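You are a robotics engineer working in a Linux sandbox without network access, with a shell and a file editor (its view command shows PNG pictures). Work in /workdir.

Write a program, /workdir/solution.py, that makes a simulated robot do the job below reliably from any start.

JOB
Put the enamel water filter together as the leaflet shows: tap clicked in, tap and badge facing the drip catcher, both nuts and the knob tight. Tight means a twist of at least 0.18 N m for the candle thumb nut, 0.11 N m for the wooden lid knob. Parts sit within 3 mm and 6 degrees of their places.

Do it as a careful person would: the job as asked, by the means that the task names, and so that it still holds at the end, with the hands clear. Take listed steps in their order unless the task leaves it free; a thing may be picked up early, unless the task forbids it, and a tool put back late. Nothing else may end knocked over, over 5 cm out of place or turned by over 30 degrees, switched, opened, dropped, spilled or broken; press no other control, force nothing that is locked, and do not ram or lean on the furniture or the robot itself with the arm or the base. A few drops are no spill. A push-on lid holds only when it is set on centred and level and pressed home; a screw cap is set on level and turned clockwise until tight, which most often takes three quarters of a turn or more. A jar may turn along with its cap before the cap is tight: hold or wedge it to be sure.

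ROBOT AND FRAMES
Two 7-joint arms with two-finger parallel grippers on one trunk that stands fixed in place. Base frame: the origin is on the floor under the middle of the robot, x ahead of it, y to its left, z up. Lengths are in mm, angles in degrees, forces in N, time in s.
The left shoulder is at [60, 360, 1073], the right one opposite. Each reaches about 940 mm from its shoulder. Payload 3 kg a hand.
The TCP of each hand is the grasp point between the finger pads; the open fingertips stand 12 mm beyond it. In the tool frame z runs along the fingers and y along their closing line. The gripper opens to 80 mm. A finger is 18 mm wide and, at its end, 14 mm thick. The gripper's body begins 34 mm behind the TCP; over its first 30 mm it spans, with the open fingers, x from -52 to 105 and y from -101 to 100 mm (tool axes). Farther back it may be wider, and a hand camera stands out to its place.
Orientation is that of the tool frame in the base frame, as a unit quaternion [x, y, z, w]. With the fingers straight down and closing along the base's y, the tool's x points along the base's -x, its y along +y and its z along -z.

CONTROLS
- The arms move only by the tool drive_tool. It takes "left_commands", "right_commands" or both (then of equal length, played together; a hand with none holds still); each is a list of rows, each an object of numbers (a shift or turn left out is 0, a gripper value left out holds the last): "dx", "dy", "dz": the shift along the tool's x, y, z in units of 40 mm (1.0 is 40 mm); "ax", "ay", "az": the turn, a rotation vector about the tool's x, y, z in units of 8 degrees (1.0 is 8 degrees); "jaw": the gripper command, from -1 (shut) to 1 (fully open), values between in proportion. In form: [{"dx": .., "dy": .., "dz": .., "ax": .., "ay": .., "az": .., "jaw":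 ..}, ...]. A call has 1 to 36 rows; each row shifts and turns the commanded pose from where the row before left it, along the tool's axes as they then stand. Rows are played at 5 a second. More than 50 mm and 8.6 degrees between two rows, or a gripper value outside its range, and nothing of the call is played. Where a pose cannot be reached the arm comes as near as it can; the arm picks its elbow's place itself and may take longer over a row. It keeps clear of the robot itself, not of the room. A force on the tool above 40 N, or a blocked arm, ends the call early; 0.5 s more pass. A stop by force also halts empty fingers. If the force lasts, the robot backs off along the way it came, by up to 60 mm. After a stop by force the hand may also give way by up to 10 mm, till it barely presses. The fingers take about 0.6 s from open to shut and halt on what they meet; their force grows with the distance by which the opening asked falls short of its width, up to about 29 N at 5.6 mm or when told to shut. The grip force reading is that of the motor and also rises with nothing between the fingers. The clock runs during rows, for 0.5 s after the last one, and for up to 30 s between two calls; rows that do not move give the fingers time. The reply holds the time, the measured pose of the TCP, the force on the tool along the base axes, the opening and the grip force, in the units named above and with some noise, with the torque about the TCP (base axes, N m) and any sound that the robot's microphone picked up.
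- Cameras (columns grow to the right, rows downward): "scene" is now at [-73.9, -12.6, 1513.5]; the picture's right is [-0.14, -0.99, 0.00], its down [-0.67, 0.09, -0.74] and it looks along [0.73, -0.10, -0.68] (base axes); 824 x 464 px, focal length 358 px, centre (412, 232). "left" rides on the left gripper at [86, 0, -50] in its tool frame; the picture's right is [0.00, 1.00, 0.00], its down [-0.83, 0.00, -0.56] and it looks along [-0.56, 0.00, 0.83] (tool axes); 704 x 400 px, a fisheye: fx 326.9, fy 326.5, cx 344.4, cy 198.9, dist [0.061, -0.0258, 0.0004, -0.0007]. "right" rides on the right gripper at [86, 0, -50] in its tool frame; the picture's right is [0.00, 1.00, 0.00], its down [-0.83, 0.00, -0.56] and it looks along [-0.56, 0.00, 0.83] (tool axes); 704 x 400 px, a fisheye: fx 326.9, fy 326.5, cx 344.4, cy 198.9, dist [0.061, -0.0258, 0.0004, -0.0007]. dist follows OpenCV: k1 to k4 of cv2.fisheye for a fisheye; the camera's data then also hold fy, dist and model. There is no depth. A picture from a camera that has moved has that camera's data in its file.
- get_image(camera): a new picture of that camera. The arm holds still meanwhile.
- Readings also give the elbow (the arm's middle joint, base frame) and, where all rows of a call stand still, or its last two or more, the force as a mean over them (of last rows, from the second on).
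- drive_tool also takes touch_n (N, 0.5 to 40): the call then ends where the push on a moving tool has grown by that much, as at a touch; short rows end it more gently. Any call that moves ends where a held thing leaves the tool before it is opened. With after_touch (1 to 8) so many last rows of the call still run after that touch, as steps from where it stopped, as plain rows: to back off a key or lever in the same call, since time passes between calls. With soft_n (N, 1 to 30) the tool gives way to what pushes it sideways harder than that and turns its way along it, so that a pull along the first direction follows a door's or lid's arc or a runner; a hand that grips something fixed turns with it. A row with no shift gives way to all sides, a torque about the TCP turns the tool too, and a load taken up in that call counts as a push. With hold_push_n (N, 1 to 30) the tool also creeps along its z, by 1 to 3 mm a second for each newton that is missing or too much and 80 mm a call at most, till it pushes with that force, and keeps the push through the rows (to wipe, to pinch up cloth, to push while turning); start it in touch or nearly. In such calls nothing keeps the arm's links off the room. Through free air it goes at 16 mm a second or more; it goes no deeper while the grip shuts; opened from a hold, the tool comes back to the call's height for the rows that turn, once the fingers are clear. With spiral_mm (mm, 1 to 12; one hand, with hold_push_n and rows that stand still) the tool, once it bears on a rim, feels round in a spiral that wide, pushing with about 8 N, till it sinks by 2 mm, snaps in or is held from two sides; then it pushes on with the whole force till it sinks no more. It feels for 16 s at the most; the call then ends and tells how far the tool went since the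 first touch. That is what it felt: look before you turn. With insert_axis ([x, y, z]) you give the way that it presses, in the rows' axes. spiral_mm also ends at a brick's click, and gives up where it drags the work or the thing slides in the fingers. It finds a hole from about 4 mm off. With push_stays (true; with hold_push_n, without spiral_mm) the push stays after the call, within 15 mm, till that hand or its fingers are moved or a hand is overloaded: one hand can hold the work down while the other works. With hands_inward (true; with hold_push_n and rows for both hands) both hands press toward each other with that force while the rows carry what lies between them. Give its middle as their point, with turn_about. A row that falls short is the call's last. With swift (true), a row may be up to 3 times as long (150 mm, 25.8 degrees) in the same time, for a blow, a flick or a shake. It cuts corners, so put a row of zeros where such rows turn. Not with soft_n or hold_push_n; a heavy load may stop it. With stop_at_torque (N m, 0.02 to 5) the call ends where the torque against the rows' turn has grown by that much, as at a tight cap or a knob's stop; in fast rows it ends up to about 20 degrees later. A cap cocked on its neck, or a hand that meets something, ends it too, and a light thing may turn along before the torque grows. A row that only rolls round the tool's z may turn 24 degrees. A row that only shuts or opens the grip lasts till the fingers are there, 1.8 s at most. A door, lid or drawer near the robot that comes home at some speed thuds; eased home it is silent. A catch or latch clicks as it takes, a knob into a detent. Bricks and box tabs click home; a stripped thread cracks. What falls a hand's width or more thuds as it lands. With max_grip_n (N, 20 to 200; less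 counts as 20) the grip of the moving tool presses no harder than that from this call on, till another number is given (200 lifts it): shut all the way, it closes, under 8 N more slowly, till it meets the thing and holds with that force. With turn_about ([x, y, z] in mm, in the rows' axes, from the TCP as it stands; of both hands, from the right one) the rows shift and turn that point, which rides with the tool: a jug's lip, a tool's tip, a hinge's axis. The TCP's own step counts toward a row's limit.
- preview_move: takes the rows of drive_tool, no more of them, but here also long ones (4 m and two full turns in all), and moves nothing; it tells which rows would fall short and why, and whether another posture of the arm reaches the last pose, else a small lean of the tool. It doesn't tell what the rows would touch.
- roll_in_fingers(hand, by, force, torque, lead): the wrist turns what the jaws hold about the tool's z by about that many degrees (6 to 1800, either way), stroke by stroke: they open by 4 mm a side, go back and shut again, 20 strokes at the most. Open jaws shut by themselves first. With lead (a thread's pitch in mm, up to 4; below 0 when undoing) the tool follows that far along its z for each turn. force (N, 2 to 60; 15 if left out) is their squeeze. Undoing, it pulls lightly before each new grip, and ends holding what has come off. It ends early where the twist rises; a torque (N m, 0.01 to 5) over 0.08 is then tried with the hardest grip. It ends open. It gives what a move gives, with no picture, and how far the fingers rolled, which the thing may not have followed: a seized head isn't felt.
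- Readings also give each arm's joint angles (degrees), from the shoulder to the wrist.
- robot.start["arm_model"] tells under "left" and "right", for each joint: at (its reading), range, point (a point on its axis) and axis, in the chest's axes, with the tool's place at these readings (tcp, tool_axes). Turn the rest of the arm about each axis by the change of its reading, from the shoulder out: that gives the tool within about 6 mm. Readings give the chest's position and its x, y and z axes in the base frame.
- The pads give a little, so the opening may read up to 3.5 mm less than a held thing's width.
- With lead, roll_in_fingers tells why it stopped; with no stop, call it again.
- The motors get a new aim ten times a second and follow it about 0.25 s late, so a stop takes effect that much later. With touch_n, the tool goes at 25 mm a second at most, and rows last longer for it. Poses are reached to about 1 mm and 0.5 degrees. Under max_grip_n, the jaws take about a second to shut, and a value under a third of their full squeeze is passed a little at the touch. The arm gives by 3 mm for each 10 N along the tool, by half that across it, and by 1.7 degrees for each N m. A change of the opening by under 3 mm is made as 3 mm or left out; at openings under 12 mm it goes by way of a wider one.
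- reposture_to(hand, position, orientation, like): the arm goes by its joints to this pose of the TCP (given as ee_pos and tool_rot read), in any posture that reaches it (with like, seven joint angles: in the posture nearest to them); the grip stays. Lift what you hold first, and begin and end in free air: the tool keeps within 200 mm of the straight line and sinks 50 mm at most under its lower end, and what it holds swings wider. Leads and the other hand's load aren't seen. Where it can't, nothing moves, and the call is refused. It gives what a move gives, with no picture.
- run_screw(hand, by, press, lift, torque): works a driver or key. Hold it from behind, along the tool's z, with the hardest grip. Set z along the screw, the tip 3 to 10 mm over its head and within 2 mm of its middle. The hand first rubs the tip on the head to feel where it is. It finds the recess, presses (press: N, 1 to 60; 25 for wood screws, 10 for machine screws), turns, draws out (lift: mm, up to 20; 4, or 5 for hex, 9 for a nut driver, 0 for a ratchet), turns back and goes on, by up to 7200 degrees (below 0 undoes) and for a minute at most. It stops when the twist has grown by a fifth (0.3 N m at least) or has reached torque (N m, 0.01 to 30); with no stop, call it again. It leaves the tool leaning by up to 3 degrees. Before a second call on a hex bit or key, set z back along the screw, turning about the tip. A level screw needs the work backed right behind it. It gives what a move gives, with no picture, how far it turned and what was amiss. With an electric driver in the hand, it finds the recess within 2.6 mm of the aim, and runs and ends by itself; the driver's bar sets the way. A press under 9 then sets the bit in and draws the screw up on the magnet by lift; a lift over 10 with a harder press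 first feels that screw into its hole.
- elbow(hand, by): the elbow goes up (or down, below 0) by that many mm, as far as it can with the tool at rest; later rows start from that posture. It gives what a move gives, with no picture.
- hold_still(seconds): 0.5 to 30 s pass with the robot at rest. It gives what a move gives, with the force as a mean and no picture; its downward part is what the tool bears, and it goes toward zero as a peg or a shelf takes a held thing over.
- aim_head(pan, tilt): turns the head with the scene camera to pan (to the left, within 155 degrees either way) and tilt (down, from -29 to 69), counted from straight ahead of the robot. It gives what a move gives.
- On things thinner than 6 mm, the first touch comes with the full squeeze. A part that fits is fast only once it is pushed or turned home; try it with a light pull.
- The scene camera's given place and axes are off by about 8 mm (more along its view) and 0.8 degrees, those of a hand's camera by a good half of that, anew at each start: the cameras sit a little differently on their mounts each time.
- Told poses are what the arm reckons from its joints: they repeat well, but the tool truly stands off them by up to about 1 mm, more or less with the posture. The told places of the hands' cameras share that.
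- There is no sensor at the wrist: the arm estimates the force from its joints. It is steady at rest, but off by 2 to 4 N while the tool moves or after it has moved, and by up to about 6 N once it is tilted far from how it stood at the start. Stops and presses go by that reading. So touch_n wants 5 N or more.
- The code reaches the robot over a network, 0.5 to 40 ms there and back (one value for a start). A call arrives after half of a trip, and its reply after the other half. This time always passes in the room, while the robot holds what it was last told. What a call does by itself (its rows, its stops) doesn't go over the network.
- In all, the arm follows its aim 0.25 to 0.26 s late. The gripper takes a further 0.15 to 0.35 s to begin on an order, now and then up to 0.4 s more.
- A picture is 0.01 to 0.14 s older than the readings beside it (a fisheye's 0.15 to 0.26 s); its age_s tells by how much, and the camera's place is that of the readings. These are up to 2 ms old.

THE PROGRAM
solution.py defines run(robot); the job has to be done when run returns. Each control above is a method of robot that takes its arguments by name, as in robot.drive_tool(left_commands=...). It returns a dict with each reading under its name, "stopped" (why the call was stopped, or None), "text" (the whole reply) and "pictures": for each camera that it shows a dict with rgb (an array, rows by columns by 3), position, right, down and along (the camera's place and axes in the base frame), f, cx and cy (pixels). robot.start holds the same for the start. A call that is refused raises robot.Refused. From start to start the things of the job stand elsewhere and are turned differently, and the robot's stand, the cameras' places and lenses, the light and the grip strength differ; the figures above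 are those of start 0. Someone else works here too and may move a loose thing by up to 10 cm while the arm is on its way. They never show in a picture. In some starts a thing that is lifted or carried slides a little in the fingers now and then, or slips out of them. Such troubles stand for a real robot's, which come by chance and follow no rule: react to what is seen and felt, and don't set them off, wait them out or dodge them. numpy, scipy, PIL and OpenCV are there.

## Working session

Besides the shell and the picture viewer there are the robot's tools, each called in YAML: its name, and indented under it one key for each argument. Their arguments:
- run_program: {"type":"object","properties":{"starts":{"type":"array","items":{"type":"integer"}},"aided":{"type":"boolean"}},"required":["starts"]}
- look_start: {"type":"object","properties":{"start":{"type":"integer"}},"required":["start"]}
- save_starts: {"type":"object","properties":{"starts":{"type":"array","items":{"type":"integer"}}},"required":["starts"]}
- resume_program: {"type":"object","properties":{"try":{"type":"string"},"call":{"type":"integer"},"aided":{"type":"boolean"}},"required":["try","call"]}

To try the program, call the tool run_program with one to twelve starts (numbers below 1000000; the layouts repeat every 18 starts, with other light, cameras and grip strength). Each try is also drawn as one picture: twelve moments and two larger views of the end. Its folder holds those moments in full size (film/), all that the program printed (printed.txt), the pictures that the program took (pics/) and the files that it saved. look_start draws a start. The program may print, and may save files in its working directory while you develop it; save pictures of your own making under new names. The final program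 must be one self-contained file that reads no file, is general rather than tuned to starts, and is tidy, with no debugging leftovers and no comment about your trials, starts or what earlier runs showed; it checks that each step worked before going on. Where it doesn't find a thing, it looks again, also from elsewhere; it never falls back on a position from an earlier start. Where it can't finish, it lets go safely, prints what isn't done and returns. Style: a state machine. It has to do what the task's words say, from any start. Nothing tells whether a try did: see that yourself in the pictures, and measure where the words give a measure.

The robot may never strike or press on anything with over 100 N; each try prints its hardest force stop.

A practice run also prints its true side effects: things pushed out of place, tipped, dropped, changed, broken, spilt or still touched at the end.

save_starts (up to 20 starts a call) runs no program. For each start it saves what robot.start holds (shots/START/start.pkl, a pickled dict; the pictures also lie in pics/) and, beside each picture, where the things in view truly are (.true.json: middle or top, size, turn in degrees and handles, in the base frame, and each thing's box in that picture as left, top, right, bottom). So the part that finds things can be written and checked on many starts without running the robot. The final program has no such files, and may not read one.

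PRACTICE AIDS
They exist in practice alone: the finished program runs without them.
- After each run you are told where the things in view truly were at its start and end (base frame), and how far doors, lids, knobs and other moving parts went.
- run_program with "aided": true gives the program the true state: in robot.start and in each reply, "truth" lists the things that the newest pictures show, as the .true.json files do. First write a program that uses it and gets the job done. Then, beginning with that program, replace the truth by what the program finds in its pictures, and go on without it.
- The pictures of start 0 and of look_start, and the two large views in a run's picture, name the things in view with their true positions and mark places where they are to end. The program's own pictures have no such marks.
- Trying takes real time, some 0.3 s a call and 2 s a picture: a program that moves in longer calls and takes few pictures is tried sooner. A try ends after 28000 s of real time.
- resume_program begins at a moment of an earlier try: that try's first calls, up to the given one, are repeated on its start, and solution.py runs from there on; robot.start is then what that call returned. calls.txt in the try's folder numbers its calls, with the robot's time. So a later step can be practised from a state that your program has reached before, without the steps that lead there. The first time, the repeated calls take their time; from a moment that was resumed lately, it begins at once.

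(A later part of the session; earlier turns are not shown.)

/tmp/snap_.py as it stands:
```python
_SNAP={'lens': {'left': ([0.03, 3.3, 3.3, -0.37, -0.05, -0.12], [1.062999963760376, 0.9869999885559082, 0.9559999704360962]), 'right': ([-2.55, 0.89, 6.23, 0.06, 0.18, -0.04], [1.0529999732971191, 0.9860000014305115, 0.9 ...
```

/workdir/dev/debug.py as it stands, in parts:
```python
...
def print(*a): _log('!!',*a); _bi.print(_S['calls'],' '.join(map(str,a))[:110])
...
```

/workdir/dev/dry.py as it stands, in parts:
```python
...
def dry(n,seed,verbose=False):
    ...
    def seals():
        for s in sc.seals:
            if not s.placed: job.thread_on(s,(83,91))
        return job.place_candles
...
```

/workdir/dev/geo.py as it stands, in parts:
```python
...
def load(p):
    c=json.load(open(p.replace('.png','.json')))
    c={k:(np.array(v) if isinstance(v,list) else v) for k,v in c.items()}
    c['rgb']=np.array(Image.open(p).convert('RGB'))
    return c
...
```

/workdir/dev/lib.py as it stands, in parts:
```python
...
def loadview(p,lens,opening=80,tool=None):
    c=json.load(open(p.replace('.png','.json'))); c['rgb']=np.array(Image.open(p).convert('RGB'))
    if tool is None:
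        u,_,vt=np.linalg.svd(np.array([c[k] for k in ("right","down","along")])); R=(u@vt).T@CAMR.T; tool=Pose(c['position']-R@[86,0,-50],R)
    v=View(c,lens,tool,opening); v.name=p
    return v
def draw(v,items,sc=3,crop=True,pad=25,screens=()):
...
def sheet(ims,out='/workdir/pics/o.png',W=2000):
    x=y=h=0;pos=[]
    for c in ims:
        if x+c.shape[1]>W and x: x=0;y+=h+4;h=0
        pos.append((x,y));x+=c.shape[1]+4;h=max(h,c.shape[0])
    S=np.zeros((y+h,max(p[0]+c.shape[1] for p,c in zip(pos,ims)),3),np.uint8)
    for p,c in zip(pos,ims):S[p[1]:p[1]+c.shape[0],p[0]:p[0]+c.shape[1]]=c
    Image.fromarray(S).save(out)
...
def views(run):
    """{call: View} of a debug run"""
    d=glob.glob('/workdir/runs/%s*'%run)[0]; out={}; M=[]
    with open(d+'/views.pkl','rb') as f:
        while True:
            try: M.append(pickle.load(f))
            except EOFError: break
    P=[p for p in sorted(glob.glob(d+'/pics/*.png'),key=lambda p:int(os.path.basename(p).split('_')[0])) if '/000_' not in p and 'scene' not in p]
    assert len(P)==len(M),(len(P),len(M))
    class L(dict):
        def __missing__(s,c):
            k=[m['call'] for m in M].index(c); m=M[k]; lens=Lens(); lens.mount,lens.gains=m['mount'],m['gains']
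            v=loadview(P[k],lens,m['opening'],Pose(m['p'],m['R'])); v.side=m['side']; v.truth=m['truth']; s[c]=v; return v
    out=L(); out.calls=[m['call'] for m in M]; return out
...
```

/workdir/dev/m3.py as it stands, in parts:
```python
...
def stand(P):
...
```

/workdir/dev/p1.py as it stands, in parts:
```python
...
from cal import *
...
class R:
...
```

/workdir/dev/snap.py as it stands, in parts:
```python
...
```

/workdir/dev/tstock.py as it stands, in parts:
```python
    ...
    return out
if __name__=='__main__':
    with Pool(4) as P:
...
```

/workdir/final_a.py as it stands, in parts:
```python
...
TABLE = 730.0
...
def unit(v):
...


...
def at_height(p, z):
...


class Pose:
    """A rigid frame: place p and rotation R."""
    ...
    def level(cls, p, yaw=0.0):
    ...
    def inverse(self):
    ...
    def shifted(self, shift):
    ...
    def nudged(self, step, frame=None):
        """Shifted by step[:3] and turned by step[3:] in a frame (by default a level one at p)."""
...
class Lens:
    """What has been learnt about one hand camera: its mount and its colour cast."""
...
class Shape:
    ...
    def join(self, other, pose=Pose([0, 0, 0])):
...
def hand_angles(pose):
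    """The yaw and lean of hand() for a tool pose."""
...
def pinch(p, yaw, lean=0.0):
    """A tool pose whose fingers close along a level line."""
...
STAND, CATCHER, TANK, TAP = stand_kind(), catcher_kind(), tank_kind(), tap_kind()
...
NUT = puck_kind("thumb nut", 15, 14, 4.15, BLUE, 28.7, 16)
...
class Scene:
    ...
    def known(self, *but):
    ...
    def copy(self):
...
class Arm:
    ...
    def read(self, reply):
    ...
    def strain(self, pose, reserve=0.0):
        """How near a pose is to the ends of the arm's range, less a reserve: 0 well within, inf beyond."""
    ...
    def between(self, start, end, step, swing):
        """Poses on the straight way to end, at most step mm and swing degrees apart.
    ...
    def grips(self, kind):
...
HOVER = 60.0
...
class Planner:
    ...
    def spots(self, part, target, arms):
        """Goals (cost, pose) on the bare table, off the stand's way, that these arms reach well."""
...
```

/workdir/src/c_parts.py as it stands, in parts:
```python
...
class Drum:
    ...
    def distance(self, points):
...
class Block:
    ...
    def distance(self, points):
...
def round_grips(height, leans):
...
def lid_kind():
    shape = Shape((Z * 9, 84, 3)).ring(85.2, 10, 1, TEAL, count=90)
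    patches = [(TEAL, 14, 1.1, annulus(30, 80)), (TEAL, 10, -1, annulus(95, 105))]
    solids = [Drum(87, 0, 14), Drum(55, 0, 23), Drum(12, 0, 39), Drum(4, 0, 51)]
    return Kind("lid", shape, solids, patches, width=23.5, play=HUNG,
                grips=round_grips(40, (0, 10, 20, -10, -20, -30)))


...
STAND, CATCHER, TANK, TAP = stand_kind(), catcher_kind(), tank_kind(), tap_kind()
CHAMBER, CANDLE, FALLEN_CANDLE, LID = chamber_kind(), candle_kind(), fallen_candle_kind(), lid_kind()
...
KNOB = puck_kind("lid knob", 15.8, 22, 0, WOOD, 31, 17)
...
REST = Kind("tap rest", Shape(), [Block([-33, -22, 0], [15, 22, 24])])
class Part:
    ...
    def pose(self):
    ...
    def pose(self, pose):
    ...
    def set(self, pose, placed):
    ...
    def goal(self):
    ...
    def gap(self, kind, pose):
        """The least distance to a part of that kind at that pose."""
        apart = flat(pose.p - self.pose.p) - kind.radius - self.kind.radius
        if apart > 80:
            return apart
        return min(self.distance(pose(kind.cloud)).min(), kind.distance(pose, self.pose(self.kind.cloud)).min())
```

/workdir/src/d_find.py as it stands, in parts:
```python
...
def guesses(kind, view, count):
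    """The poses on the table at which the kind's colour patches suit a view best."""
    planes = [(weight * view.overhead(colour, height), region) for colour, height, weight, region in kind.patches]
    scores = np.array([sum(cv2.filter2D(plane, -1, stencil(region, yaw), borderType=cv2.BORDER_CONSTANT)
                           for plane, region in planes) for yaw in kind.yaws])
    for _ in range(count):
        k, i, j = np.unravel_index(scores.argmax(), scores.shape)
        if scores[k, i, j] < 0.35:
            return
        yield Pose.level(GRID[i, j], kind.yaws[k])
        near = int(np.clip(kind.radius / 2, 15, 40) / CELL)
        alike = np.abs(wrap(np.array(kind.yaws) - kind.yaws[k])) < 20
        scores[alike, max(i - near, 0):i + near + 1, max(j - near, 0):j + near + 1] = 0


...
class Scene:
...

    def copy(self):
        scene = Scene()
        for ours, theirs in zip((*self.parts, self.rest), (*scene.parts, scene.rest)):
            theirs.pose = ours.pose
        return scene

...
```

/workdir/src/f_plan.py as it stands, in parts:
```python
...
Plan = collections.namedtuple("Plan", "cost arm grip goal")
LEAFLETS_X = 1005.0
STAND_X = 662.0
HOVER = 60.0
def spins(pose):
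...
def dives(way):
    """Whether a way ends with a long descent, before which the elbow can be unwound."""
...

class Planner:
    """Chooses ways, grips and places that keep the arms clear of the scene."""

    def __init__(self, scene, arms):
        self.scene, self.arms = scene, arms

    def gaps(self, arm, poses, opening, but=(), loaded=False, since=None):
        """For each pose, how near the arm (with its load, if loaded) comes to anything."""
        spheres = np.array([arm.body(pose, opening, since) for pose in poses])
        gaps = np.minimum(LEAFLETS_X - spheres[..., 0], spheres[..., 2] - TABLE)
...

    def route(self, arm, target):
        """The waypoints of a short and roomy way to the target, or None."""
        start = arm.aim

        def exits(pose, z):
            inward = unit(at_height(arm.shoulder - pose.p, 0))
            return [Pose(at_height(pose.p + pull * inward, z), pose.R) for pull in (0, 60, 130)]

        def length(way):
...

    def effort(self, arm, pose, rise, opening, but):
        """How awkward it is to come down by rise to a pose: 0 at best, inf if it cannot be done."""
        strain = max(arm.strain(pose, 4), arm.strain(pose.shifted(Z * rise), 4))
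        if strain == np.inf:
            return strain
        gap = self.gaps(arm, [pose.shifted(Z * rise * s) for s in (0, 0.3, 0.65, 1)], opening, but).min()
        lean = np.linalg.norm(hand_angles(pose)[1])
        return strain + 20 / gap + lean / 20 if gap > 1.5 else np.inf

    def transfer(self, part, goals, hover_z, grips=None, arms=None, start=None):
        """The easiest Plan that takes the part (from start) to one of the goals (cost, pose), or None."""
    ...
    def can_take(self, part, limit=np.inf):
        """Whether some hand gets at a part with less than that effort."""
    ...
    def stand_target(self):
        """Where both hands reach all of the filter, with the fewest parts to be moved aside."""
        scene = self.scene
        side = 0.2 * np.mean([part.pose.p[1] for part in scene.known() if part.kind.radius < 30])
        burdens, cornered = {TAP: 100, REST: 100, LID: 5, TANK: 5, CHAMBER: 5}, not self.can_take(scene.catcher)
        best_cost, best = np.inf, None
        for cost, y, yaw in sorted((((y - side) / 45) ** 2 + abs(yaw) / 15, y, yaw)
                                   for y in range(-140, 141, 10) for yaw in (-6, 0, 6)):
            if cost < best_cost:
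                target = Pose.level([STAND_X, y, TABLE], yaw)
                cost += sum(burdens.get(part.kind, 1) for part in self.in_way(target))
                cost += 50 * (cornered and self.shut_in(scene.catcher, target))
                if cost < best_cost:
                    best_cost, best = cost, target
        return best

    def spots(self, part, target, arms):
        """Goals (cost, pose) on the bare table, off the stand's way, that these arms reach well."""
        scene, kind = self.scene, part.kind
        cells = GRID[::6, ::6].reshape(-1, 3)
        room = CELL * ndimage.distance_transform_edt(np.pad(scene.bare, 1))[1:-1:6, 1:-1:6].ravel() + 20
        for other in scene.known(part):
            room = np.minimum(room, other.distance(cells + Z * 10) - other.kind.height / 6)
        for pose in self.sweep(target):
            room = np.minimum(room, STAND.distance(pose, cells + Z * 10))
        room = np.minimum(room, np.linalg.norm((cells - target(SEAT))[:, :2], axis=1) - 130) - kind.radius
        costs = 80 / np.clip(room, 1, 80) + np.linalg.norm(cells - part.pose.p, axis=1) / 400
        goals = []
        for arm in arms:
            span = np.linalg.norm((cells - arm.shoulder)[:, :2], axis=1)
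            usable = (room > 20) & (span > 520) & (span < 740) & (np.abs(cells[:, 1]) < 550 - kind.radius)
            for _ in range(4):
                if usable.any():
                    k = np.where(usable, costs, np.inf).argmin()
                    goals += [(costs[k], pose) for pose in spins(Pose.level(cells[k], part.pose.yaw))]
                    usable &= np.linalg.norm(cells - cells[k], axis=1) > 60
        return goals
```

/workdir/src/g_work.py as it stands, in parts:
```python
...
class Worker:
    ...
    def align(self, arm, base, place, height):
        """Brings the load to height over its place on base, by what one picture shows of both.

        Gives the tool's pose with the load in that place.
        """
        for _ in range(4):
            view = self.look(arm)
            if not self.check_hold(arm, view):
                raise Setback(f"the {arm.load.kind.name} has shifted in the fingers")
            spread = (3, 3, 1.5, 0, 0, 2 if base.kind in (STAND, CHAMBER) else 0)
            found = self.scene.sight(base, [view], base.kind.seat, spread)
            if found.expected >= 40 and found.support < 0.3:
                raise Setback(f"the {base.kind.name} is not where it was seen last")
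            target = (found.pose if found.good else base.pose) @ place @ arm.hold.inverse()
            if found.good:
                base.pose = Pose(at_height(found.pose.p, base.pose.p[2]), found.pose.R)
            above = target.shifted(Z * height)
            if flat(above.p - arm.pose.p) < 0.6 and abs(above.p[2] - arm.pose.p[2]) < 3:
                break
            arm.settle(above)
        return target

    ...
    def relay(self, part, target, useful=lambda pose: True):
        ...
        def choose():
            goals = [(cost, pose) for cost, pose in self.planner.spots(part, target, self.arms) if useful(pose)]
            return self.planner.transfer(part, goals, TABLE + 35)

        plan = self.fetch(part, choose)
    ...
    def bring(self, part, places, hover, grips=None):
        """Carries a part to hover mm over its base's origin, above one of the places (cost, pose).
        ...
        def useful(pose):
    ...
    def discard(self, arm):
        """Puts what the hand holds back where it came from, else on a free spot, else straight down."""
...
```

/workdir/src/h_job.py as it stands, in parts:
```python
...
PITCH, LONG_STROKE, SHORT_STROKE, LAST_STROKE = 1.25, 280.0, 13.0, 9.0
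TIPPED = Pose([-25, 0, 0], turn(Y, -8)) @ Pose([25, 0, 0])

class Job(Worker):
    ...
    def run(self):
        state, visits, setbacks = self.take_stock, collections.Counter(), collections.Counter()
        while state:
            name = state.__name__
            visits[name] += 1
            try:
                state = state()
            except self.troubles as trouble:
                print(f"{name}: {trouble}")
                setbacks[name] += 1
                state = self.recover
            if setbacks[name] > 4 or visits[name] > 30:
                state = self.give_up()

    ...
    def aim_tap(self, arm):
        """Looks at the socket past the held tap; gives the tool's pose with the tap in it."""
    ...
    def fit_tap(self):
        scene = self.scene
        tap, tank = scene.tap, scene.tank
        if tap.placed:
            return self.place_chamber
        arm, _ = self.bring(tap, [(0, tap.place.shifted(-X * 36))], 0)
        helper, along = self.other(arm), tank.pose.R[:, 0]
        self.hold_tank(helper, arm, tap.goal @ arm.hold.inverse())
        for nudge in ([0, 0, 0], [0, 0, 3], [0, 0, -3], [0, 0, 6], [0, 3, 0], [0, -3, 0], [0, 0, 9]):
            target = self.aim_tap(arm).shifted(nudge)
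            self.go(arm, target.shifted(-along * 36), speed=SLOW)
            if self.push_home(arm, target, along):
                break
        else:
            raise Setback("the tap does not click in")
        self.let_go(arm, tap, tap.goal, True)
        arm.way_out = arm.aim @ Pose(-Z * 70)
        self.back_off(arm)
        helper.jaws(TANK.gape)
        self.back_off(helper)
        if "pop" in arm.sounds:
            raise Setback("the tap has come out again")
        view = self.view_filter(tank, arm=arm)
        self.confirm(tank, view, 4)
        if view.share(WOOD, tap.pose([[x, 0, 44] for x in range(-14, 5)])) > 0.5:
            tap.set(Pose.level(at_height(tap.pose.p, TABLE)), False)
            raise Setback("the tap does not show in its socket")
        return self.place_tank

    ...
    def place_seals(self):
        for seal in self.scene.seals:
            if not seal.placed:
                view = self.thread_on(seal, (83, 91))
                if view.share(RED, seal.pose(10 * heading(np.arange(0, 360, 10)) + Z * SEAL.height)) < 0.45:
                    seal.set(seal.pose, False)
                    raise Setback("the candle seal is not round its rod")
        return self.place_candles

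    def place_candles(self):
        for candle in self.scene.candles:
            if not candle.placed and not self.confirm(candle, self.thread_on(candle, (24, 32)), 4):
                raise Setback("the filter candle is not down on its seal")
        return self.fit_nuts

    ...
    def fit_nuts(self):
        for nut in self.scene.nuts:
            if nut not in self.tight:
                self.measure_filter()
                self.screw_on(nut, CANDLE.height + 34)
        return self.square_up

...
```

```bash
cd /workdir/dev; cat > taphold.py <<'EOF'
from lib import *
import re
def cases():
    out=[]
    for f in sorted(glob.glob('/workdir/runs/05[1-7]*/log.txt')):
        run=f.split('/')[-2]; L=open(f).read().splitlines()
        for i,l in enumerate(L):
            if '  aim ' in l:
                call=int(l.split()[0])
                pl=[x for x in L[:i] if 'plan tap' in x]
                if not pl: continue
                lean=int(pl[-1].split('lean')[1].split()[0])
                err=np.array(l.split('err')[-1].split(']')[0].strip(' [').split(),float)
                out.append((run,call,lean,err))
    return out
def getview(run,call):
    d='/workdir/runs/'+run; M=[]
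    with open(d+'/views.pkl','rb') as f:
        while True:
            try: M.append(pickle.load(f))
            except EOFError: break
    P=[p for p in sorted(glob.glob(d+'/pics/*.png'),key=lambda p:int(os.path.basename(p).split('_')[0])) if '/000_' not in p and 'scene' not in p]
    k=[m['call'] for m in M].index(call); m=M[k]; lens=Lens(); lens.mount,lens.gains=m['mount'],m['gains']
    v=loadview(P[k],lens,m['opening'],Pose(m['p'],m['R'])); v.truth=m['truth']; return v
if __name__=='__main__':
    C=cases(); ims=[]
    for run,call,lean,err in C:
        if abs(err[2])>2 or len(ims)<4:
            v=getview(run,call); pose=v.tool@pinch([-13,0,43.5],0,lean).inverse()
            im=draw(v,[(TAP.shape,pose)],sc=3,pad=22).copy(); cv2.putText(im,'%s %d %s'%(run[-7:],lean,err),(2,16),0,.5,(255,255,0),1); ims.append(im)
            print(run,call,lean,err,[t for t in v.truth if t['name'].startswith('push')][0]['tilt'])
    sheet(ims,W=1700)
EOF
python3 taphold.py
```

```text
051_start57 164 20 [-1.6  0.5  0.6] 90
051_start63 200 20 [-0.4 -0.5 -0.1] 90
051_start73 252 20 [-0.8 -0.1  0. ] 90
051_start74 263 20 [-1.  -0.4 -0.5] 90
054_start92 232 20 [-1.7 -0.6  2.2] 87
056_start111 174 20 [-1.4 -0.1  3.2] 86
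056_start115 168 20 [0.4 0.4 3.1] 86
056_start115 188 20 [0.6 0.3 3. ] 87
057_start131 282 20 [-0.7  0.3  2.8] 86
057_start131 299 20 [-0.9 -0.1  3. ] 86
```

View /workdir/pics/o.png

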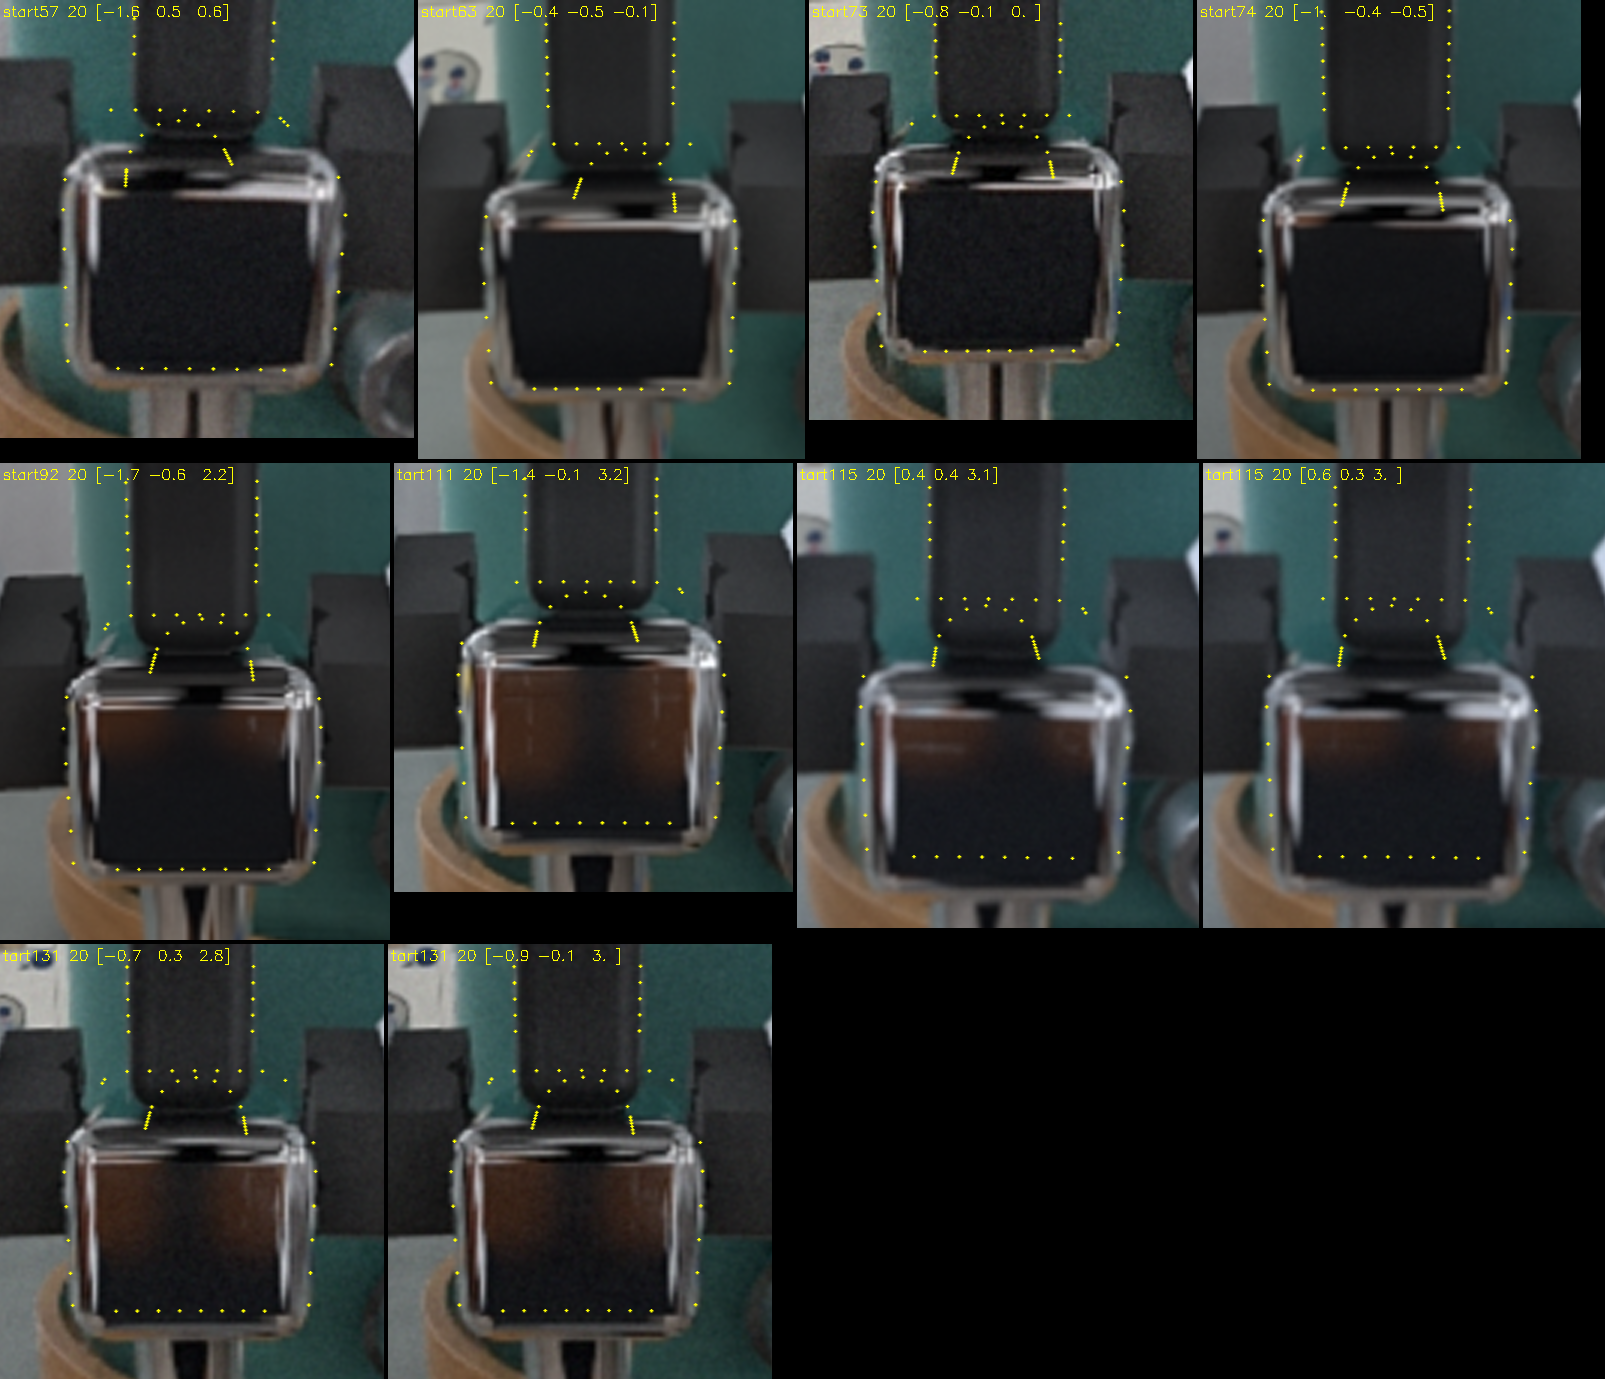

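```bash
cd /workdir; python3 - <<'EOF'
import json,glob,os
import numpy as np
for s in (1016,1017):
    P=sorted(glob.glob('runs/061_start%d/pics/*.json'%s),key=lambda p:int(os.path.basename(p).split('_')[0]))
    calls=[l.split() for l in open('runs/061_start%d/calls.txt'%s)]
    g=[c for c in calls if c[3]=='get_image']
    pos={int(c[0]):(os.path.basename(p)[:-5],np.round(json.load(open(p))['position']).astype(int).tolist()) for p,c in zip(P[3:],g)}
    homes=[k for k,(n,p) in pos.items() if 'left' in n and abs(p[0]-494)<8 and abs(p[1]-499)<8 and k>100]
    for h in homes:
        print(s,' | '.join('%s %.1f %s'%(c[0],float(c[1])-float(calls[int(c[0])-2][1]),pos.get(int(c[0]),c[3][:4])) for c in calls[h-16:h]))
EOF
for r in 054_start101 054_start92 056_start111 057_start126 057_start135; do grep -B3 "\(lid\|knob\) is no longer" runs/$r/log.txt | cut -c1-150; done
```

```text
1016 865 1.0 hold | 866 0.0 ('923_left', [702, 501, 862]) | 867 1.0 driv | 868 4.7 driv | 869 1.0 hold | 870 0.1 ('927_left', [703, 501, 805]) | 871 0.9 driv | 872 0.9 driv | 873 1.0 driv | 874 1.5 driv | 875 1.5 driv | 876 2.1 driv | 877 1.7 driv | 878 2.1 driv | 879 1.1 hold | 880 0.0 ('937_left', [494, 499, 1140])
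1016 919 1.0 driv | 920 4.9 driv | 921 1.0 hold | 922 0.0 ('980_left', [700, 501, 804]) | 923 1.0 driv | 924 0.9 driv | 925 0.9 driv | 926 1.0 driv | 927 1.5 driv | 928 1.2 driv | 929 1.6 driv | 930 1.3 driv | 931 1.9 driv | 932 2.4 driv | 933 1.0 hold | 934 0.0 ('992_left', [495, 500, 1141])
1016 971 0.0 ('1030_left', [699, 498, 864]) | 972 1.0 driv | 973 4.9 driv | 974 1.0 hold | 975 0.0 ('1034_left', [699, 500, 805]) | 976 1.0 driv | 977 0.9 driv | 978 0.9 driv | 979 1.0 driv | 980 1.7 driv | 981 1.5 driv | 982 4.5 driv | 983 2.1 driv | 984 1.5 driv | 985 1.0 hold | 986 0.1 ('1045_left', [494, 499, 1141])
1017 867 1.0 hold | 868 0.0 ('926_left', [619, 554, 865]) | 869 1.0 driv | 870 4.9 driv | 871 1.0 hold | 872 0.0 ('930_left', [622, 552, 804]) | 873 1.0 driv | 874 0.9 driv | 875 1.5 driv | 876 1.4 driv | 877 1.5 driv | 878 1.3 driv | 879 1.9 driv | 880 2.1 driv | 881 1.1 hold | 882 0.0 ('940_left', [494, 501, 1141])
 905 1514     see lid 58/58 [809.9 511.2 730.6]  err [-0.1  0.2  1.1]
 909 1520     see lid 33/41 [810.  511.4 730.8]  err [0.  0.4 1.3]
 915 1527     STOP stopped in row 5 (left hand): the held thing left the tool; the commanded pose is now the measured one
 915 1527 !! place_lid: the lid is no longer in the fingers
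 938 1539     see lid 37/44 [827.4 582.4 730.1]  err [0.4 0.4 0.6]
 945 1548     heard: thud
 945 1548     STOP stopped in row 6 (left hand): the held thing left the tool; the commanded pose is now the measured one
 945 1548 !! place_lid: the lid is no longer in the fingers
 784 1298     see lid 61/61 [799.2 433.  730.5]  err [0.2 0.  1. ]
 788 1305     see lid 33/46 [799.3 433.2 730.6]  err [0.3 0.2 1.1]
 792 1310     STOP stopped in row 5 (left hand): the held thing left the tool; the commanded pose is now the measured one
 792 1310 !! place_lid: the lid is no longer in the fingers
 981 1601     see lid knob 48/48 [ 672.3 -604.4  731.2]  err [-0.7  0.6  1.2]
 988 1612     heard: thud
 988 1612     STOP stopped in row 16 (right hand): the held thing left the tool; the commanded pose is now the measured one
 988 1612 !! fit_knob: the lid knob is no longer in the fingers
--
1034 1664     see lid knob 48/48 [ 617.3 -583.6  731.4]  err [-0.7 -0.6  1.4]
1038 1671     see lid knob 48/48 [ 616.9 -583.7  731.2]  err [-1.1 -0.7  1.2]
1044 1678     STOP stopped in row 5 (right hand): the held thing left the tool; the commanded pose is now the measured one
1044 1678 !! fit_knob: the lid knob is no longer in the fingers
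 902 1470     see lid knob 48/48 [ 632.7 -294.   730.9]  err [-0.3  0.   0.9]
 909 1483     heard: thud
 909 1483     STOP stopped in row 23 (right hand): the held thing left the tool; the commanded pose is now the measured one
 909 1483 !! fit_knob: the lid knob is no longer in the fingers
```

```bash
cd /workdir; cp -r src src_bak_061; python3 - <<'EOF'
import sys; sys.path.insert(0,'/workdir/dev'); from sub import sub
f='src/f_plan.py'
sub(f,'''LEAFLETS_X = 1005.0
''','''FRONT_X, LEAFLETS_X = 527.0, 1005.0
''')
sub(f,'''class Planner:
''','''def peril(x, height):
    """How bad a place is for a load: the higher and the nearer the table's front edge, the worse."""
    return np.minimum(height, 200) / 80 + np.maximum(FRONT_X + 60 + height / 3 - x, 0) / 20


class Planner:
''')
old=open(f).read()
a=old.index('    def route(self, arm, target):'); b=old.index('    def effort(')
new='''    def ways(self, arm, target):
        """Ways to a target over, round or past things; a load may also go low at first."""
        start = arm.aim

        def exits(pose, z):
            inward = unit(at_height(arm.shoulder - pose.p, 0))
            return [Pose(at_height(pose.p + pull * inward, z), pose.R) for pull in (0, 60, 130)]

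        leads = [start.shifted(share * at_height(target.p - start.p, 0) + X * deeper)
                 for share in (0, 0.25, 0.5, 0.75) for deeper in (0, 70, 140) if arm.load and share + deeper]
        low = max(start.p[2], target.p[2])
        yield [target]
        for z in (low, low + 15, *range(int(low) + 40, 1170, 50)):
            for last in exits(target, z):
                for first in exits(start, z):
                    middle = arm.between(first, last, 1e3, 1e3)[0]
                    yield [first, last, target]
                    yield [first, Pose([540, (first.p[1] + last.p[1]) / 2, z], middle.R), last, target]
                for lead in leads:
                    yield [lead, Pose(at_height(lead.p, z), lead.R), last, target]

    def route(self, arm, target):
        """The waypoints of a short, roomy and safe way to the target, or None."""
        start, load = arm.aim, arm.load

        def price(way):
            points = np.array([pose.p for pose in (start, *way)])
            x, _, z = np.linspace(points[:-1], points[1:], 7).T
            extra = peril(x, z - start.p[2] + load.pose.p[2] - TABLE).mean(1) if load else 0
            return np.sum(np.linalg.norm(np.diff(points, axis=0), axis=1) * (1 + extra))

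        first_gap, last_gap = self.gaps(arm, [start, target], arm.opening, [load], bool(load))
        least = min(3.0, first_gap - 0.5, max(last_gap - 0.5, 0))
        best_cost, best = np.inf, None
        for way in sorted(self.ways(arm, target), key=price):
            if price(way) > best_cost:
                break
            legs = [arm.between(a, b, 20, 10) for a, b in zip([start, *way], way)]
            cost = price(way) + 30 * max(arm.strain(pose) for pose in sum(legs, [])[len(way) > 1:])
            fresh = [start] * (len(way) - 1) + [way[-2] if dives(way) else start]
            for leg, since in zip(legs, fresh):
                if cost < best_cost:
                    gaps = self.gaps(arm, leg, arm.opening, [load], bool(load), since)
                    cost += 4 * np.maximum(30 - gaps, 0).sum() if gaps.min() > least else np.inf
            if cost < best_cost:
                best_cost, best = cost, way
        return best

'''
open(f,'w').write(old[:a]+new+old[b:])
sub(f,'''        burdens, cornered = {TAP: 100, REST: 100, LID: 5, TANK: 5, CHAMBER: 5}, not self.can_take(scene.catcher)
''','''        burdens = {TAP: 100, REST: 100, LID: 5, TANK: 5, CHAMBER: 5, CANDLE: 2}
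        cornered = not self.can_take(scene.catcher)
''')
sub(f,'''        costs = 80 / np.clip(room, 1, 80) + np.linalg.norm(cells - part.pose.p, axis=1) / 400
''','''        costs = 80 / np.clip(room, 1, 80) + np.linalg.norm(cells - part.pose.p, axis=1) / 400
        costs += peril(cells[:, 0], 150) / 2 - peril(np.inf, 150) / 2
''')
sub('src/c_parts.py','grips=round_grips(40, (0, 10, 20, -10, -20, -30)))','grips=round_grips(40, (0, 10, 20, -10, -20, -30, -45)))')
sub('src/h_job.py','''        for nudge in ([0, 0, 0], [0, 0, 3], [0, 0, -3], [0, 0, 6], [0, 3, 0], [0, -3, 0], [0, 0, 9]):
            target = self.aim_tap(arm).shifted(nudge)
''','''        for sag, aside in ((0, 0), (1, 0), (2, 0), (-0.7, 0), (0, 3), (0, -3)):
            arm.hold = arm.first_hold.nudged(sag * SAG, arm.first_hold @ Pose(TAP.grips[0].p))
            target = self.aim_tap(arm).shifted(Y * aside)
''')
sub('src/h_job.py','''TIPPED = Pose''','''# A tap that slides in the fingers sinks (mm) and lets its stem droop (degrees) in about this proportion.
SAG = np.array([0, 0, -2.2, 0, 3.5, 0])
TIPPED = Pose''')
sub('src/h_job.py','setbacks[name] > 4','setbacks[name] > 5')
EOF
sed -i 's|        costs += peril(cells\[:, 0\], 150) / 2 - peril(np.inf, 150) / 2|        costs += np.maximum(FRONT_X + 110 - cells[:, 0], 0) / 40|' src/f_plan.py; grep -n "FRONT_X" src/*.py
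cat > dev/routes.py <<'EOF'
from dry import *
import dry as D
P=sys.modules['p1'].Planner; old=P.route
def route(s,arm,t):
    t0=time.time(); w=old(s,arm,t)
    if arm.load and w:
        base=arm.aim.p[2]-arm.load.pose.p[2]+TABLE
        print('  ',arm.load.kind.name[-6:],' '.join('%d,%d,%d'%(p.p[0],p.p[1],p.p[2]-base) for p in [arm.aim]+w),'%.1fs'%(time.time()-t0))
    return w
P.route=route
for n in ALL:
    if str(n%18) in sys.argv[1].split(','): dry(n,0)
EOF
cd dev; python3 routes.py 5,6,2
```

```text
src/f_plan.py:6:FRONT_X, LEAFLETS_X = 527.0, 1005.0
src/f_plan.py:22:    return np.minimum(height, 200) / 80 + np.maximum(FRONT_X + 60 + height / 3 - x, 0) / 20
src/f_plan.py:181:        costs += np.maximum(FRONT_X + 110 - cells[:, 0], 0) / 40
   mb nut 591,131,35 591,131,50 650,444,50 650,444,35 0.2s
   mb nut 718,-118,35 728,-171,35 728,-171,50 758,-330,50 758,-330,35 0.1s
   e seal 552,-81,35 622,-81,35 622,-81,50 686,-258,50 686,-258,35 0.2s
   atcher 567,219,35 555,-70,49 0.2s
   tank 810,369,35 791,185,35 791,185,103 631,0,103 631,0,88 0.3s
   tap 710,333,34 537,-42,66 0.2s
   hamber 926,-250,35 866,-258,215 633,-83,215 633,-83,200 0.3s
   e seal 686,-258,35 686,-258,323 703,-1,323 703,-1,308 0.2s
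   e seal 632,-358,35 720,-288,35 720,-288,323 705,-78,323 705,-78,308 0.2s
   candle 931,-332,35 896,-354,35 896,-354,35 793,-420,35 793,-420,35 0.0s
   candle 794,-420,35 771,-315,35 771,-315,323 703,-1,323 703,-1,308 0.3s
   candle 575,-230,35 645,-230,35 645,-230,323 705,-78,323 705,-78,308 0.3s
   mb nut 650,444,35 676,221,35 676,221,321 703,-1,321 703,-1,306 0.3s
   mb nut 758,-330,35 758,-330,321 705,-78,321 705,-78,306 0.3s
   lid 827,582,35 796,426,35 796,426,325 704,-39,325 704,-39,310 0.5s
   d knob 774,-216,35 646,-241,35 662,-299,35 722,-294,35 0.5s
   d knob 722,-294,35 722,-294,365 704,-40,365 704,-40,350 0.2s
2 0 OK  -40.0 19s relay thumb nut [650. 444.]; relay thumb nut [ 758. -330.]; relay candle seal [ 686. -258.]; relay filter candle [ 794. -420.]; relay lid knob [ 722. -294.]
   d knob 561,-66,35 561,-66,50 647,-453,50 776,-474,35 1.3s
   atcher 603,202,35 555,-70,49 0.2s
   tank 782,221,35 742,161,35 742,161,103 623,-19,103 623,-19,88 0.2s
   tap 678,326,35 537,-42,66 0.3s
   hamber 788,-341,35 773,-285,35 773,-285,215 728,-120,215 728,-120,200 0.2s
   e seal 653,-296,35 723,-296,35 723,-296,323 703,-1,323 703,-1,308 0.2s
   e seal 582,-176,35 582,-176,323 705,-78,323 705,-78,308 0.7s
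   candle 587,-467,35 686,-350,35 686,-350,323 703,-1,323 703,-1,308 0.4s
   candle 644,-238,35 714,-238,35 714,-238,323 705,-78,323 705,-78,308 0.3s
   mb nut 573,-238,35 643,-238,35 643,-238,321 703,-1,321 703,-1,306 0.4s
   mb nut 693,-387,35 696,-309,35 696,-309,321 705,-78,321 705,-78,306 0.2s
   lid 728,513,35 728,513,325 704,-40,325 704,-40,310 0.5s
   d knob 776,-474,35 758,-365,35 758,-365,365 704,-40,365 704,-40,350 0.2s
6 0 OK  -40.0 13s relay lid knob [ 776. -474.]
   candle 582,-45,35 705,-129,35 705,-129,50 794,-384,50 794,-384,35 0.5s
   e seal 651,-84,35 651,-84,124 686,-420,124 686,-420,35 0.7s
   e seal 583,157,35 607,-50,35 607,-50,124 632,-258,124 632,-258,35 0.7s
   atcher 579,259,35 579,259,49 540,139,49 555,19,49 555,19,49 0.2s
   tank 719,309,35 694,229,35 694,229,103 621,-11,103 621,-11,88 0.2s
   tap 611,451,35 662,335,35 662,335,66 537,-12,66 537,-12,66 0.2s
   hamber 806,-184,35 748,-197,215 661,61,215 661,61,200 0.2s
   e seal 686,-420,35 686,-420,323 703,28,323 703,28,308 0.4s
   e seal 632,-258,35 702,-258,35 702,-258,323 705,-48,323 705,-48,308 0.2s
   candle 794,-384,35 734,-382,323 703,28,323 703,28,308 0.4s
   candle 628,-154,35 628,-154,323 705,-48,323 705,-48,308 0.4s
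   mb nut 728,-194,34 761,-280,34 761,-280,35 794,-366,35 794,-366,35 0.1s
   mb nut 794,-366,35 771,-267,35 771,-267,321 703,28,321 703,28,306 0.3s
   mb nut 617,-340,35 709,-267,35 709,-267,321 705,-48,321 705,-48,306 0.4s
   lid 801,549,35 752,269,35 752,269,325 704,-9,325 704,-9,310 0.2s
   d knob 691,-311,35 694,-235,35 694,-235,365 704,-10,365 704,-10,350 0.3s
5 0 OK  -10.0 21s relay filter candle [ 794. -384.]; relay candle seal [ 686. -420.]; relay candle seal [ 632. -258.]; relay thumb nut [ 794. -366.]
```

```bash
cd /workdir/dev; nproc; (timeout 560 python3 dry.py 0 0,1,2,3,4,5,6,7,8 > /tmp/d0.txt &  timeout 560 python3 dry.py 0 9,10,11,12,13,14,15,16,17 > /tmp/d1.txt; wait); cat /tmp/d0.txt /tmp/d1.txt | cut -c1-260; cat ../res.sh
```

```text
2
0 0 OK  -80.0 12s relay candle seal [650. 318.]; relay filter candle [ 668. -456.]
2 0 OK  -40.0 20s relay thumb nut [650. 444.]; relay thumb nut [ 758. -330.]; relay candle seal [ 686. -258.]; relay filter candle [ 794. -420.]; relay lid knob [ 722. -294.]
6 0 OK  -40.0 13s relay lid knob [ 776. -474.]
1 0 OK  20.0 24s relay thumb nut [ 668. -474.]; relay candle seal [668. 228.]; relay filter candle [650. 264.]; relay lid knob [ 794. -330.]
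3 0 OK  -30.0 8s 
4 0 OK  -110.0 10s relay thumb nut [ 722. -294.]; relay thumb nut [ 722. -330.]
5 0 OK  -10.0 22s relay filter candle [ 794. -384.]; relay candle seal [ 686. -420.]; relay candle seal [ 632. -258.]; relay thumb nut [ 794. -366.]
7 0 OK  20.0 25s relay thumb nut [ 776. -420.]; relay filter candle [ 614. -186.]; relay thumb nut [650. 246.]
8 0 OK  -50.0 11s relay lid knob [ 650. -492.]; relay candle seal [632. 444.]
15 0 OK  10.0 21s relay thumb nut [ 740. -276.]; relay candle seal [ 650. -276.]; relay candle seal [ 794. -438.]; relay drip catcher [596. 246.]
10 0 OK  -80.0 12s relay candle seal [ 704. -384.]; relay candle seal [ 776. -528.]; relay thumb nut [ 776. -510.]
16 0 BAD -50.0 17s relay thumb nut [650. 282.]; relay drip catcher [ 596. -492.]; relay thumb nut FAILED; relay lid FAILED; fit_nuts: no hand can take the thumb nut to its place; relay thumb nut FAILED; relay lid FAILED; fit_nuts: no hand can take the thumb nu
17 0 OK  -30.0 15s relay lid knob [ 740. -438.]; relay thumb nut [ 650. -474.]; relay candle seal [632. 156.]
9 0 OK  -40.0 16s relay candle seal [ 704. -348.]; relay candle seal [ 776. -474.]; relay thumb nut [ 722. -366.]
11 0 OK  -40.0 12s relay candle seal [632. 462.]; relay candle seal [ 668. -222.]
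12 0 OK  10.0 19s relay thumb nut [ 704. -420.]; relay candle seal [ 758. -258.]; relay drip catcher [614. 264.]
13 0 OK  -60.0 10s relay thumb nut [ 632. -276.]
14 0 OK  -30.0 8s 
#!/bin/sh
# res.sh run call placed [experiment]
cd /workdir; python3 dev/snap.py $1 $2 $3 > /tmp/snap_.py; ./mk.sh dev/debug.py /tmp/snap_.py $4
```

```bash
cd /workdir/dev; cat > /tmp/t16.py <<'EOF'
import sys; sys.path.insert(0,'/workdir/dev')
from dry import *
n=[n for n in ALL if n%18==16][0]
job=dry(n,0); sc=job.scene; pl=job.planner
for p in sc.known(): print(p.kind.name,p.pose.p,p.placed)
nut=[p for p in sc.nuts if not p.placed][0]
for arm in job.arms:
    E=sorted((pl.effort(arm,nut.pose@g,HOVER,NUT.gape,(nut,)),round(hand_angles(nut.pose@g)[0]),round(np.linalg.norm(hand_angles(g)[1]))) for g in NUT.grips)
    print(arm.side,E[:8])
print([(round(c,1),p.p) for c,p in pl.spots(nut,sc.stand.pose,job.arms)[::24]])
print([(round(c,1),p.p) for c,p in pl.spots(sc.lid,sc.stand.pose,job.arms)[::24]])
EOF
python3 /tmp/t16.py | cut -c1-600
```

```text
16 0 BAD -50.0 17s relay thumb nut [650. 282.]; relay drip catcher [ 596. -492.]; relay thumb nut FAILED; relay lid FAILED; fit_nuts: no hand can take the thumb nut to its place; relay thumb nut FAILED; relay lid FAILED; fit_nuts: no hand can take the thumb nut to its place; relay thumb nut FAILED; relay lid FAILED; fit_nuts: no hand can take the thumb nut to its place; relay thumb nut FAILED; relay lid FAILED; fit_nuts: no hand can take the thumb nut to its place; relay thumb nut FAILED; relay lid FAILED; fit_nuts: no hand can take the thumb nut to its place; relay thumb nut FAILED; relay lid
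tank [704.57 -54.47 796.  ] True
top chamber [704.57 -54.47 906.  ] True
stand [662. -50. 730.] False
lid [746. 415. 730.] False
filter candle [707.63 -15.59 930.  ] True
filter candle [701.51 -93.35 930.  ] True
lid knob [ 614. -265.  730.] False
thumb nut [ 707.63  -15.59 1002.  ] True
thumb nut [650. 282. 730.] False
candle seal [707.63 -15.59 920.  ] True
candle seal [701.51 -93.35 920.  ] True
drip catcher [559.86 -39.26 744.  ] True
tap [586.72 -44.16 796.  ] True
tap rest [606. 199. 730.] False
left [(np.float64(0.5119113367734471), -96, 0), (np.float64(0.5145337718937567), -156, 0), (np.float64(0.5495126773282285), -141, 0), (np.float64(0.5516589872431653), -111, 0), (np.float64(0.5887135117525197), 24, 0), (np.float64(0.597198116512426), -126, 0), (np.float64(0.6501030443875769), -81, 0), (np.float64(0.6786217310886005), 9, 0)]
right [(inf, -171, 0), (inf, -171, 20), (inf, -171, 20), (inf, -171, 35), (inf, -171, 50), (inf, -156, 0), (inf, -156, 20), (inf, -156, 20)]
[(np.float64(1.5), array([650., 282., 730.])), (np.float64(1.8), array([704., 246., 730.])), (np.float64(1.9), array([668., 138., 730.])), (np.float64(2.2), array([632., 534., 730.])), (np.float64(2.8), array([ 650., -438.,  730.])), (np.float64(2.9), array([ 704., -258.,  730.])), (np.float64(3.3), array([ 758., -528.,  730.])), (np.float64(3.3), array([ 704., -474.,  730.]))]
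[(np.float64(5.1), array([ 632., -456.,  730.]))]
```

```bash
cd /workdir; python3 - <<'EOF'
import sys; sys.path.insert(0,'/workdir/dev'); from sub import sub
f='src/f_plan.py'
sub(f,'''    def spots(self, part, target, arms):
        """Goals (cost, pose) on the bare table, off the stand's way, that these arms reach well."""''','''    def spots(self, part, target, arms, count=4):
        """Goals (cost, pose) at count spots for each arm: on the bare table and off the stand's way."""''')
sub(f,'''            for _ in range(4):
                if usable.any():''','''            for _ in range(count):
                if usable.any():''')
sub(f,'''                    usable &= np.linalg.norm(cells - cells[k], axis=1) > 60''','''                    usable &= np.linalg.norm(cells - cells[k], axis=1) > 50''')
sub('src/g_work.py','''            goals = [(cost, pose) for cost, pose in self.planner.spots(part, target, self.arms) if useful(pose)]
            return self.planner.transfer(part, goals, TABLE + 35)
''','''            for count in (4, 50):
                goals = [goal for goal in self.planner.spots(part, target, self.arms, count) if useful(goal[1])]
                if plan := self.planner.transfer(part, goals, TABLE + 35):
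                    return plan
''')
sub('src/d_find.py','''    def copy(self):''','''    def pair_off(self, twins):
        """Gives the left place to the left one of two loose parts of a kind; gives the two."""
        left, right = twins
        if not left.placed and not right.placed and left.pose.p[1] < right.pose.p[1]:
            left.pose, right.pose = right.pose, left.pose
        return twins

    def copy(self):''')
f='src/h_job.py'
sub(f,'for seal in self.scene.seals:','for seal in pair_off(self.scene.seals):')
sub(f,'for candle in self.scene.candles:\n            if not candle.placed','for candle in pair_off(self.scene.candles):\n            if not candle.placed')
sub(f,'for nut in self.scene.nuts:','for nut in pair_off(self.scene.nuts):')
sub('src/d_find.py','''    def pair_off(self, twins):
        """Gives the left place to the left one of two loose parts of a kind; gives the two."""
        left, right = twins
        if not left.placed and not right.placed and left.pose.p[1] < right.pose.p[1]:
            left.pose, right.pose = right.pose, left.pose
        return twins

''','')
sub('src/c_parts.py','''        return min(self.distance(pose(kind.cloud)).min(), kind.distance(pose, self.pose(self.kind.cloud)).min())
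''','''        return min(self.distance(pose(kind.cloud)).min(), kind.distance(pose, self.pose(self.kind.cloud)).min())


def pair_off(twins):
    """Two parts of a kind, left place first. If both lie loose, the left one gets that place."""
    left, right = twins
    if all(part.on_table for part in twins) and left.pose.p[1] < right.pose.p[1]:
        left.pose, right.pose = right.pose, left.pose
    return twins
''')
EOF
python3 --version; sed -i 's/for s in sc.seals:/for s in pair_off(sc.seals):/' dev/dry.py
cat > /tmp/th.py <<'EOF'
import sys; sys.path.insert(0,'/workdir/dev')
from dry import *
import dry as D
# hand-over check: after the build, put the knob on the far side and see whether it can be brought
for L in sys.argv[1].split(','):
    n=[n for n in ALL if str(n%18)==L][0]
    job=dry(n,0); sc=job.scene
    y=sc.stand.pose.p[1]; s=1 if y<0 else -1
    for part in (sc.knob,):
        t0=time.time(); part.set(Pose.level([700,s*330,TABLE]),False); job.tight.discard(part)
        try:
            arm,pl=job.bring(part,[(0,p) for p in spins(part.place)],LID.height+10,[g for g in KNOB.grips if g.R[2,2]<-.999]); print('   brought',y,part.source.p,'%.0f s'%(time.time()-t0))
        except Setback as e: print('   FAIL',y,e,'%.0f s'%(time.time()-t0))
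EOF
cd dev; (timeout 560 python3 /tmp/th.py 16,0,4,1 > /tmp/d0.txt &  timeout 560 python3 /tmp/th.py 2,13,17,7 > /tmp/d1.txt; wait); cat /tmp/d0.txt /tmp/d1.txt | cut -c1-260
```

```text
Python 3.13.15
16 0 OK  -50.0 12s relay thumb nut [650. 282.]; relay drip catcher [ 596. -492.]
   brought -50.0 [614. 120. 730.] 4 s
0 0 OK  -80.0 12s relay candle seal [650. 318.]; relay filter candle [ 668. -456.]
   brought -80.0 [632. 102. 730.] 2 s
4 0 OK  -110.0 10s relay thumb nut [ 722. -294.]; relay thumb nut [ 722. -330.]
   brought -110.0 [650.  84. 730.] 2 s
1 0 OK  20.0 16s relay thumb nut [ 668. -474.]; relay candle seal [668. 228.]; relay lid knob [ 794. -330.]
   brought 20.0 [ 700. -330.  730.] 0 s
2 0 OK  -40.0 21s relay thumb nut [650. 444.]; relay thumb nut [ 758. -330.]; relay candle seal [ 686. -258.]; relay filter candle [ 794. -420.]; relay lid knob [ 722. -294.]
   FAIL -40.0 no hand can take the lid knob to its place 4 s
13 0 OK  -60.0 9s relay thumb nut [ 632. -276.]
   brought -60.0 [596. 174. 730.] 4 s
17 0 OK  -30.0 14s relay lid knob [ 740. -438.]; relay thumb nut [ 650. -474.]; relay candle seal [632. 156.]
   brought -30.0 [ 650. -258.  730.] 5 s
7 0 OK  20.0 25s relay thumb nut [ 776. -420.]; relay filter candle [ 632. -186.]; relay thumb nut [614. 210.]
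   brought 20.0 [ 700. -330.  730.] 0 s
```

```bash
cd /workdir/dev; (python3 dry.py 0,1,2,3 0,1,2,3,4,5,6,7,8 > /tmp/d0.txt &  python3 dry.py 0,1,2,3 9,10,11,12,13,14,15,16,17 > /tmp/d1.txt; wait); cat /tmp/d0.txt /tmp/d1.txt | awk '{print $3}' | sort | uniq -c;  grep -h "BAD\|NOROUTE\|FAILED" /tmp/d0.txt /tmp/d1.txt | cut -c1-500
```

```text
Still running in the background as job /tmp/bash_jobs.1000/43dda7214d20 (pid 13571).
```

```bash
cat /tmp/bash_jobs.1000/43dda7214d20/stdout
```

```text
      3 BAD
     69 OK
2 2 BAD -40.0 114s relay thumb nut [650. 444.]; relay thumb nut [ 758. -330.]; relay candle seal [ 686. -258.]; mover top chamber [ 929. -167.]->[ 898. -178.]; mover filter candle [ 931. -332.]->[ 967. -324.]; relay filter candle FAILED; place_candles: no hand can take the filter candle to its place; relay filter candle FAILED; place_candles: no hand can take the filter candle to its place; relay filter candle FAILED; place_candles: no hand can take the filter candle to its place; relay filter c
15 2 BAD 110.0 31s relay thumb nut [ 740. -276.]; relay candle seal [ 650. -276.]; mover candle seal [577.  49.]->[551.  95.]; relay candle seal [ 794. -438.]; mover stand [764.  96.]->[830. 110.]; relay top chamber FAILED; place_stand: there is no room for the stand; relay top chamber FAILED; place_stand: there is no room for the stand; relay top chamber FAILED; place_stand: there is no room for the stand; relay top chamber FAILED; place_stand: there is no room for the stand; relay top chamber 
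15 3 BAD 10.0 16s relay thumb nut [ 740. -276.]; relay candle seal [ 650. -276.]; relay candle seal [ 794. -438.]; relay drip catcher [596. 246.]; mover top chamber [ 916. -125.]->[899. -44.]; relay top chamber FAILED; place_chamber: no hand can take the top chamber to its place; relay top chamber FAILED; place_chamber: no hand can take the top chamber to its place; relay top chamber FAILED; place_chamber: no hand can take the top chamber to its place; relay top chamber FAILED; place_chamber: no
```

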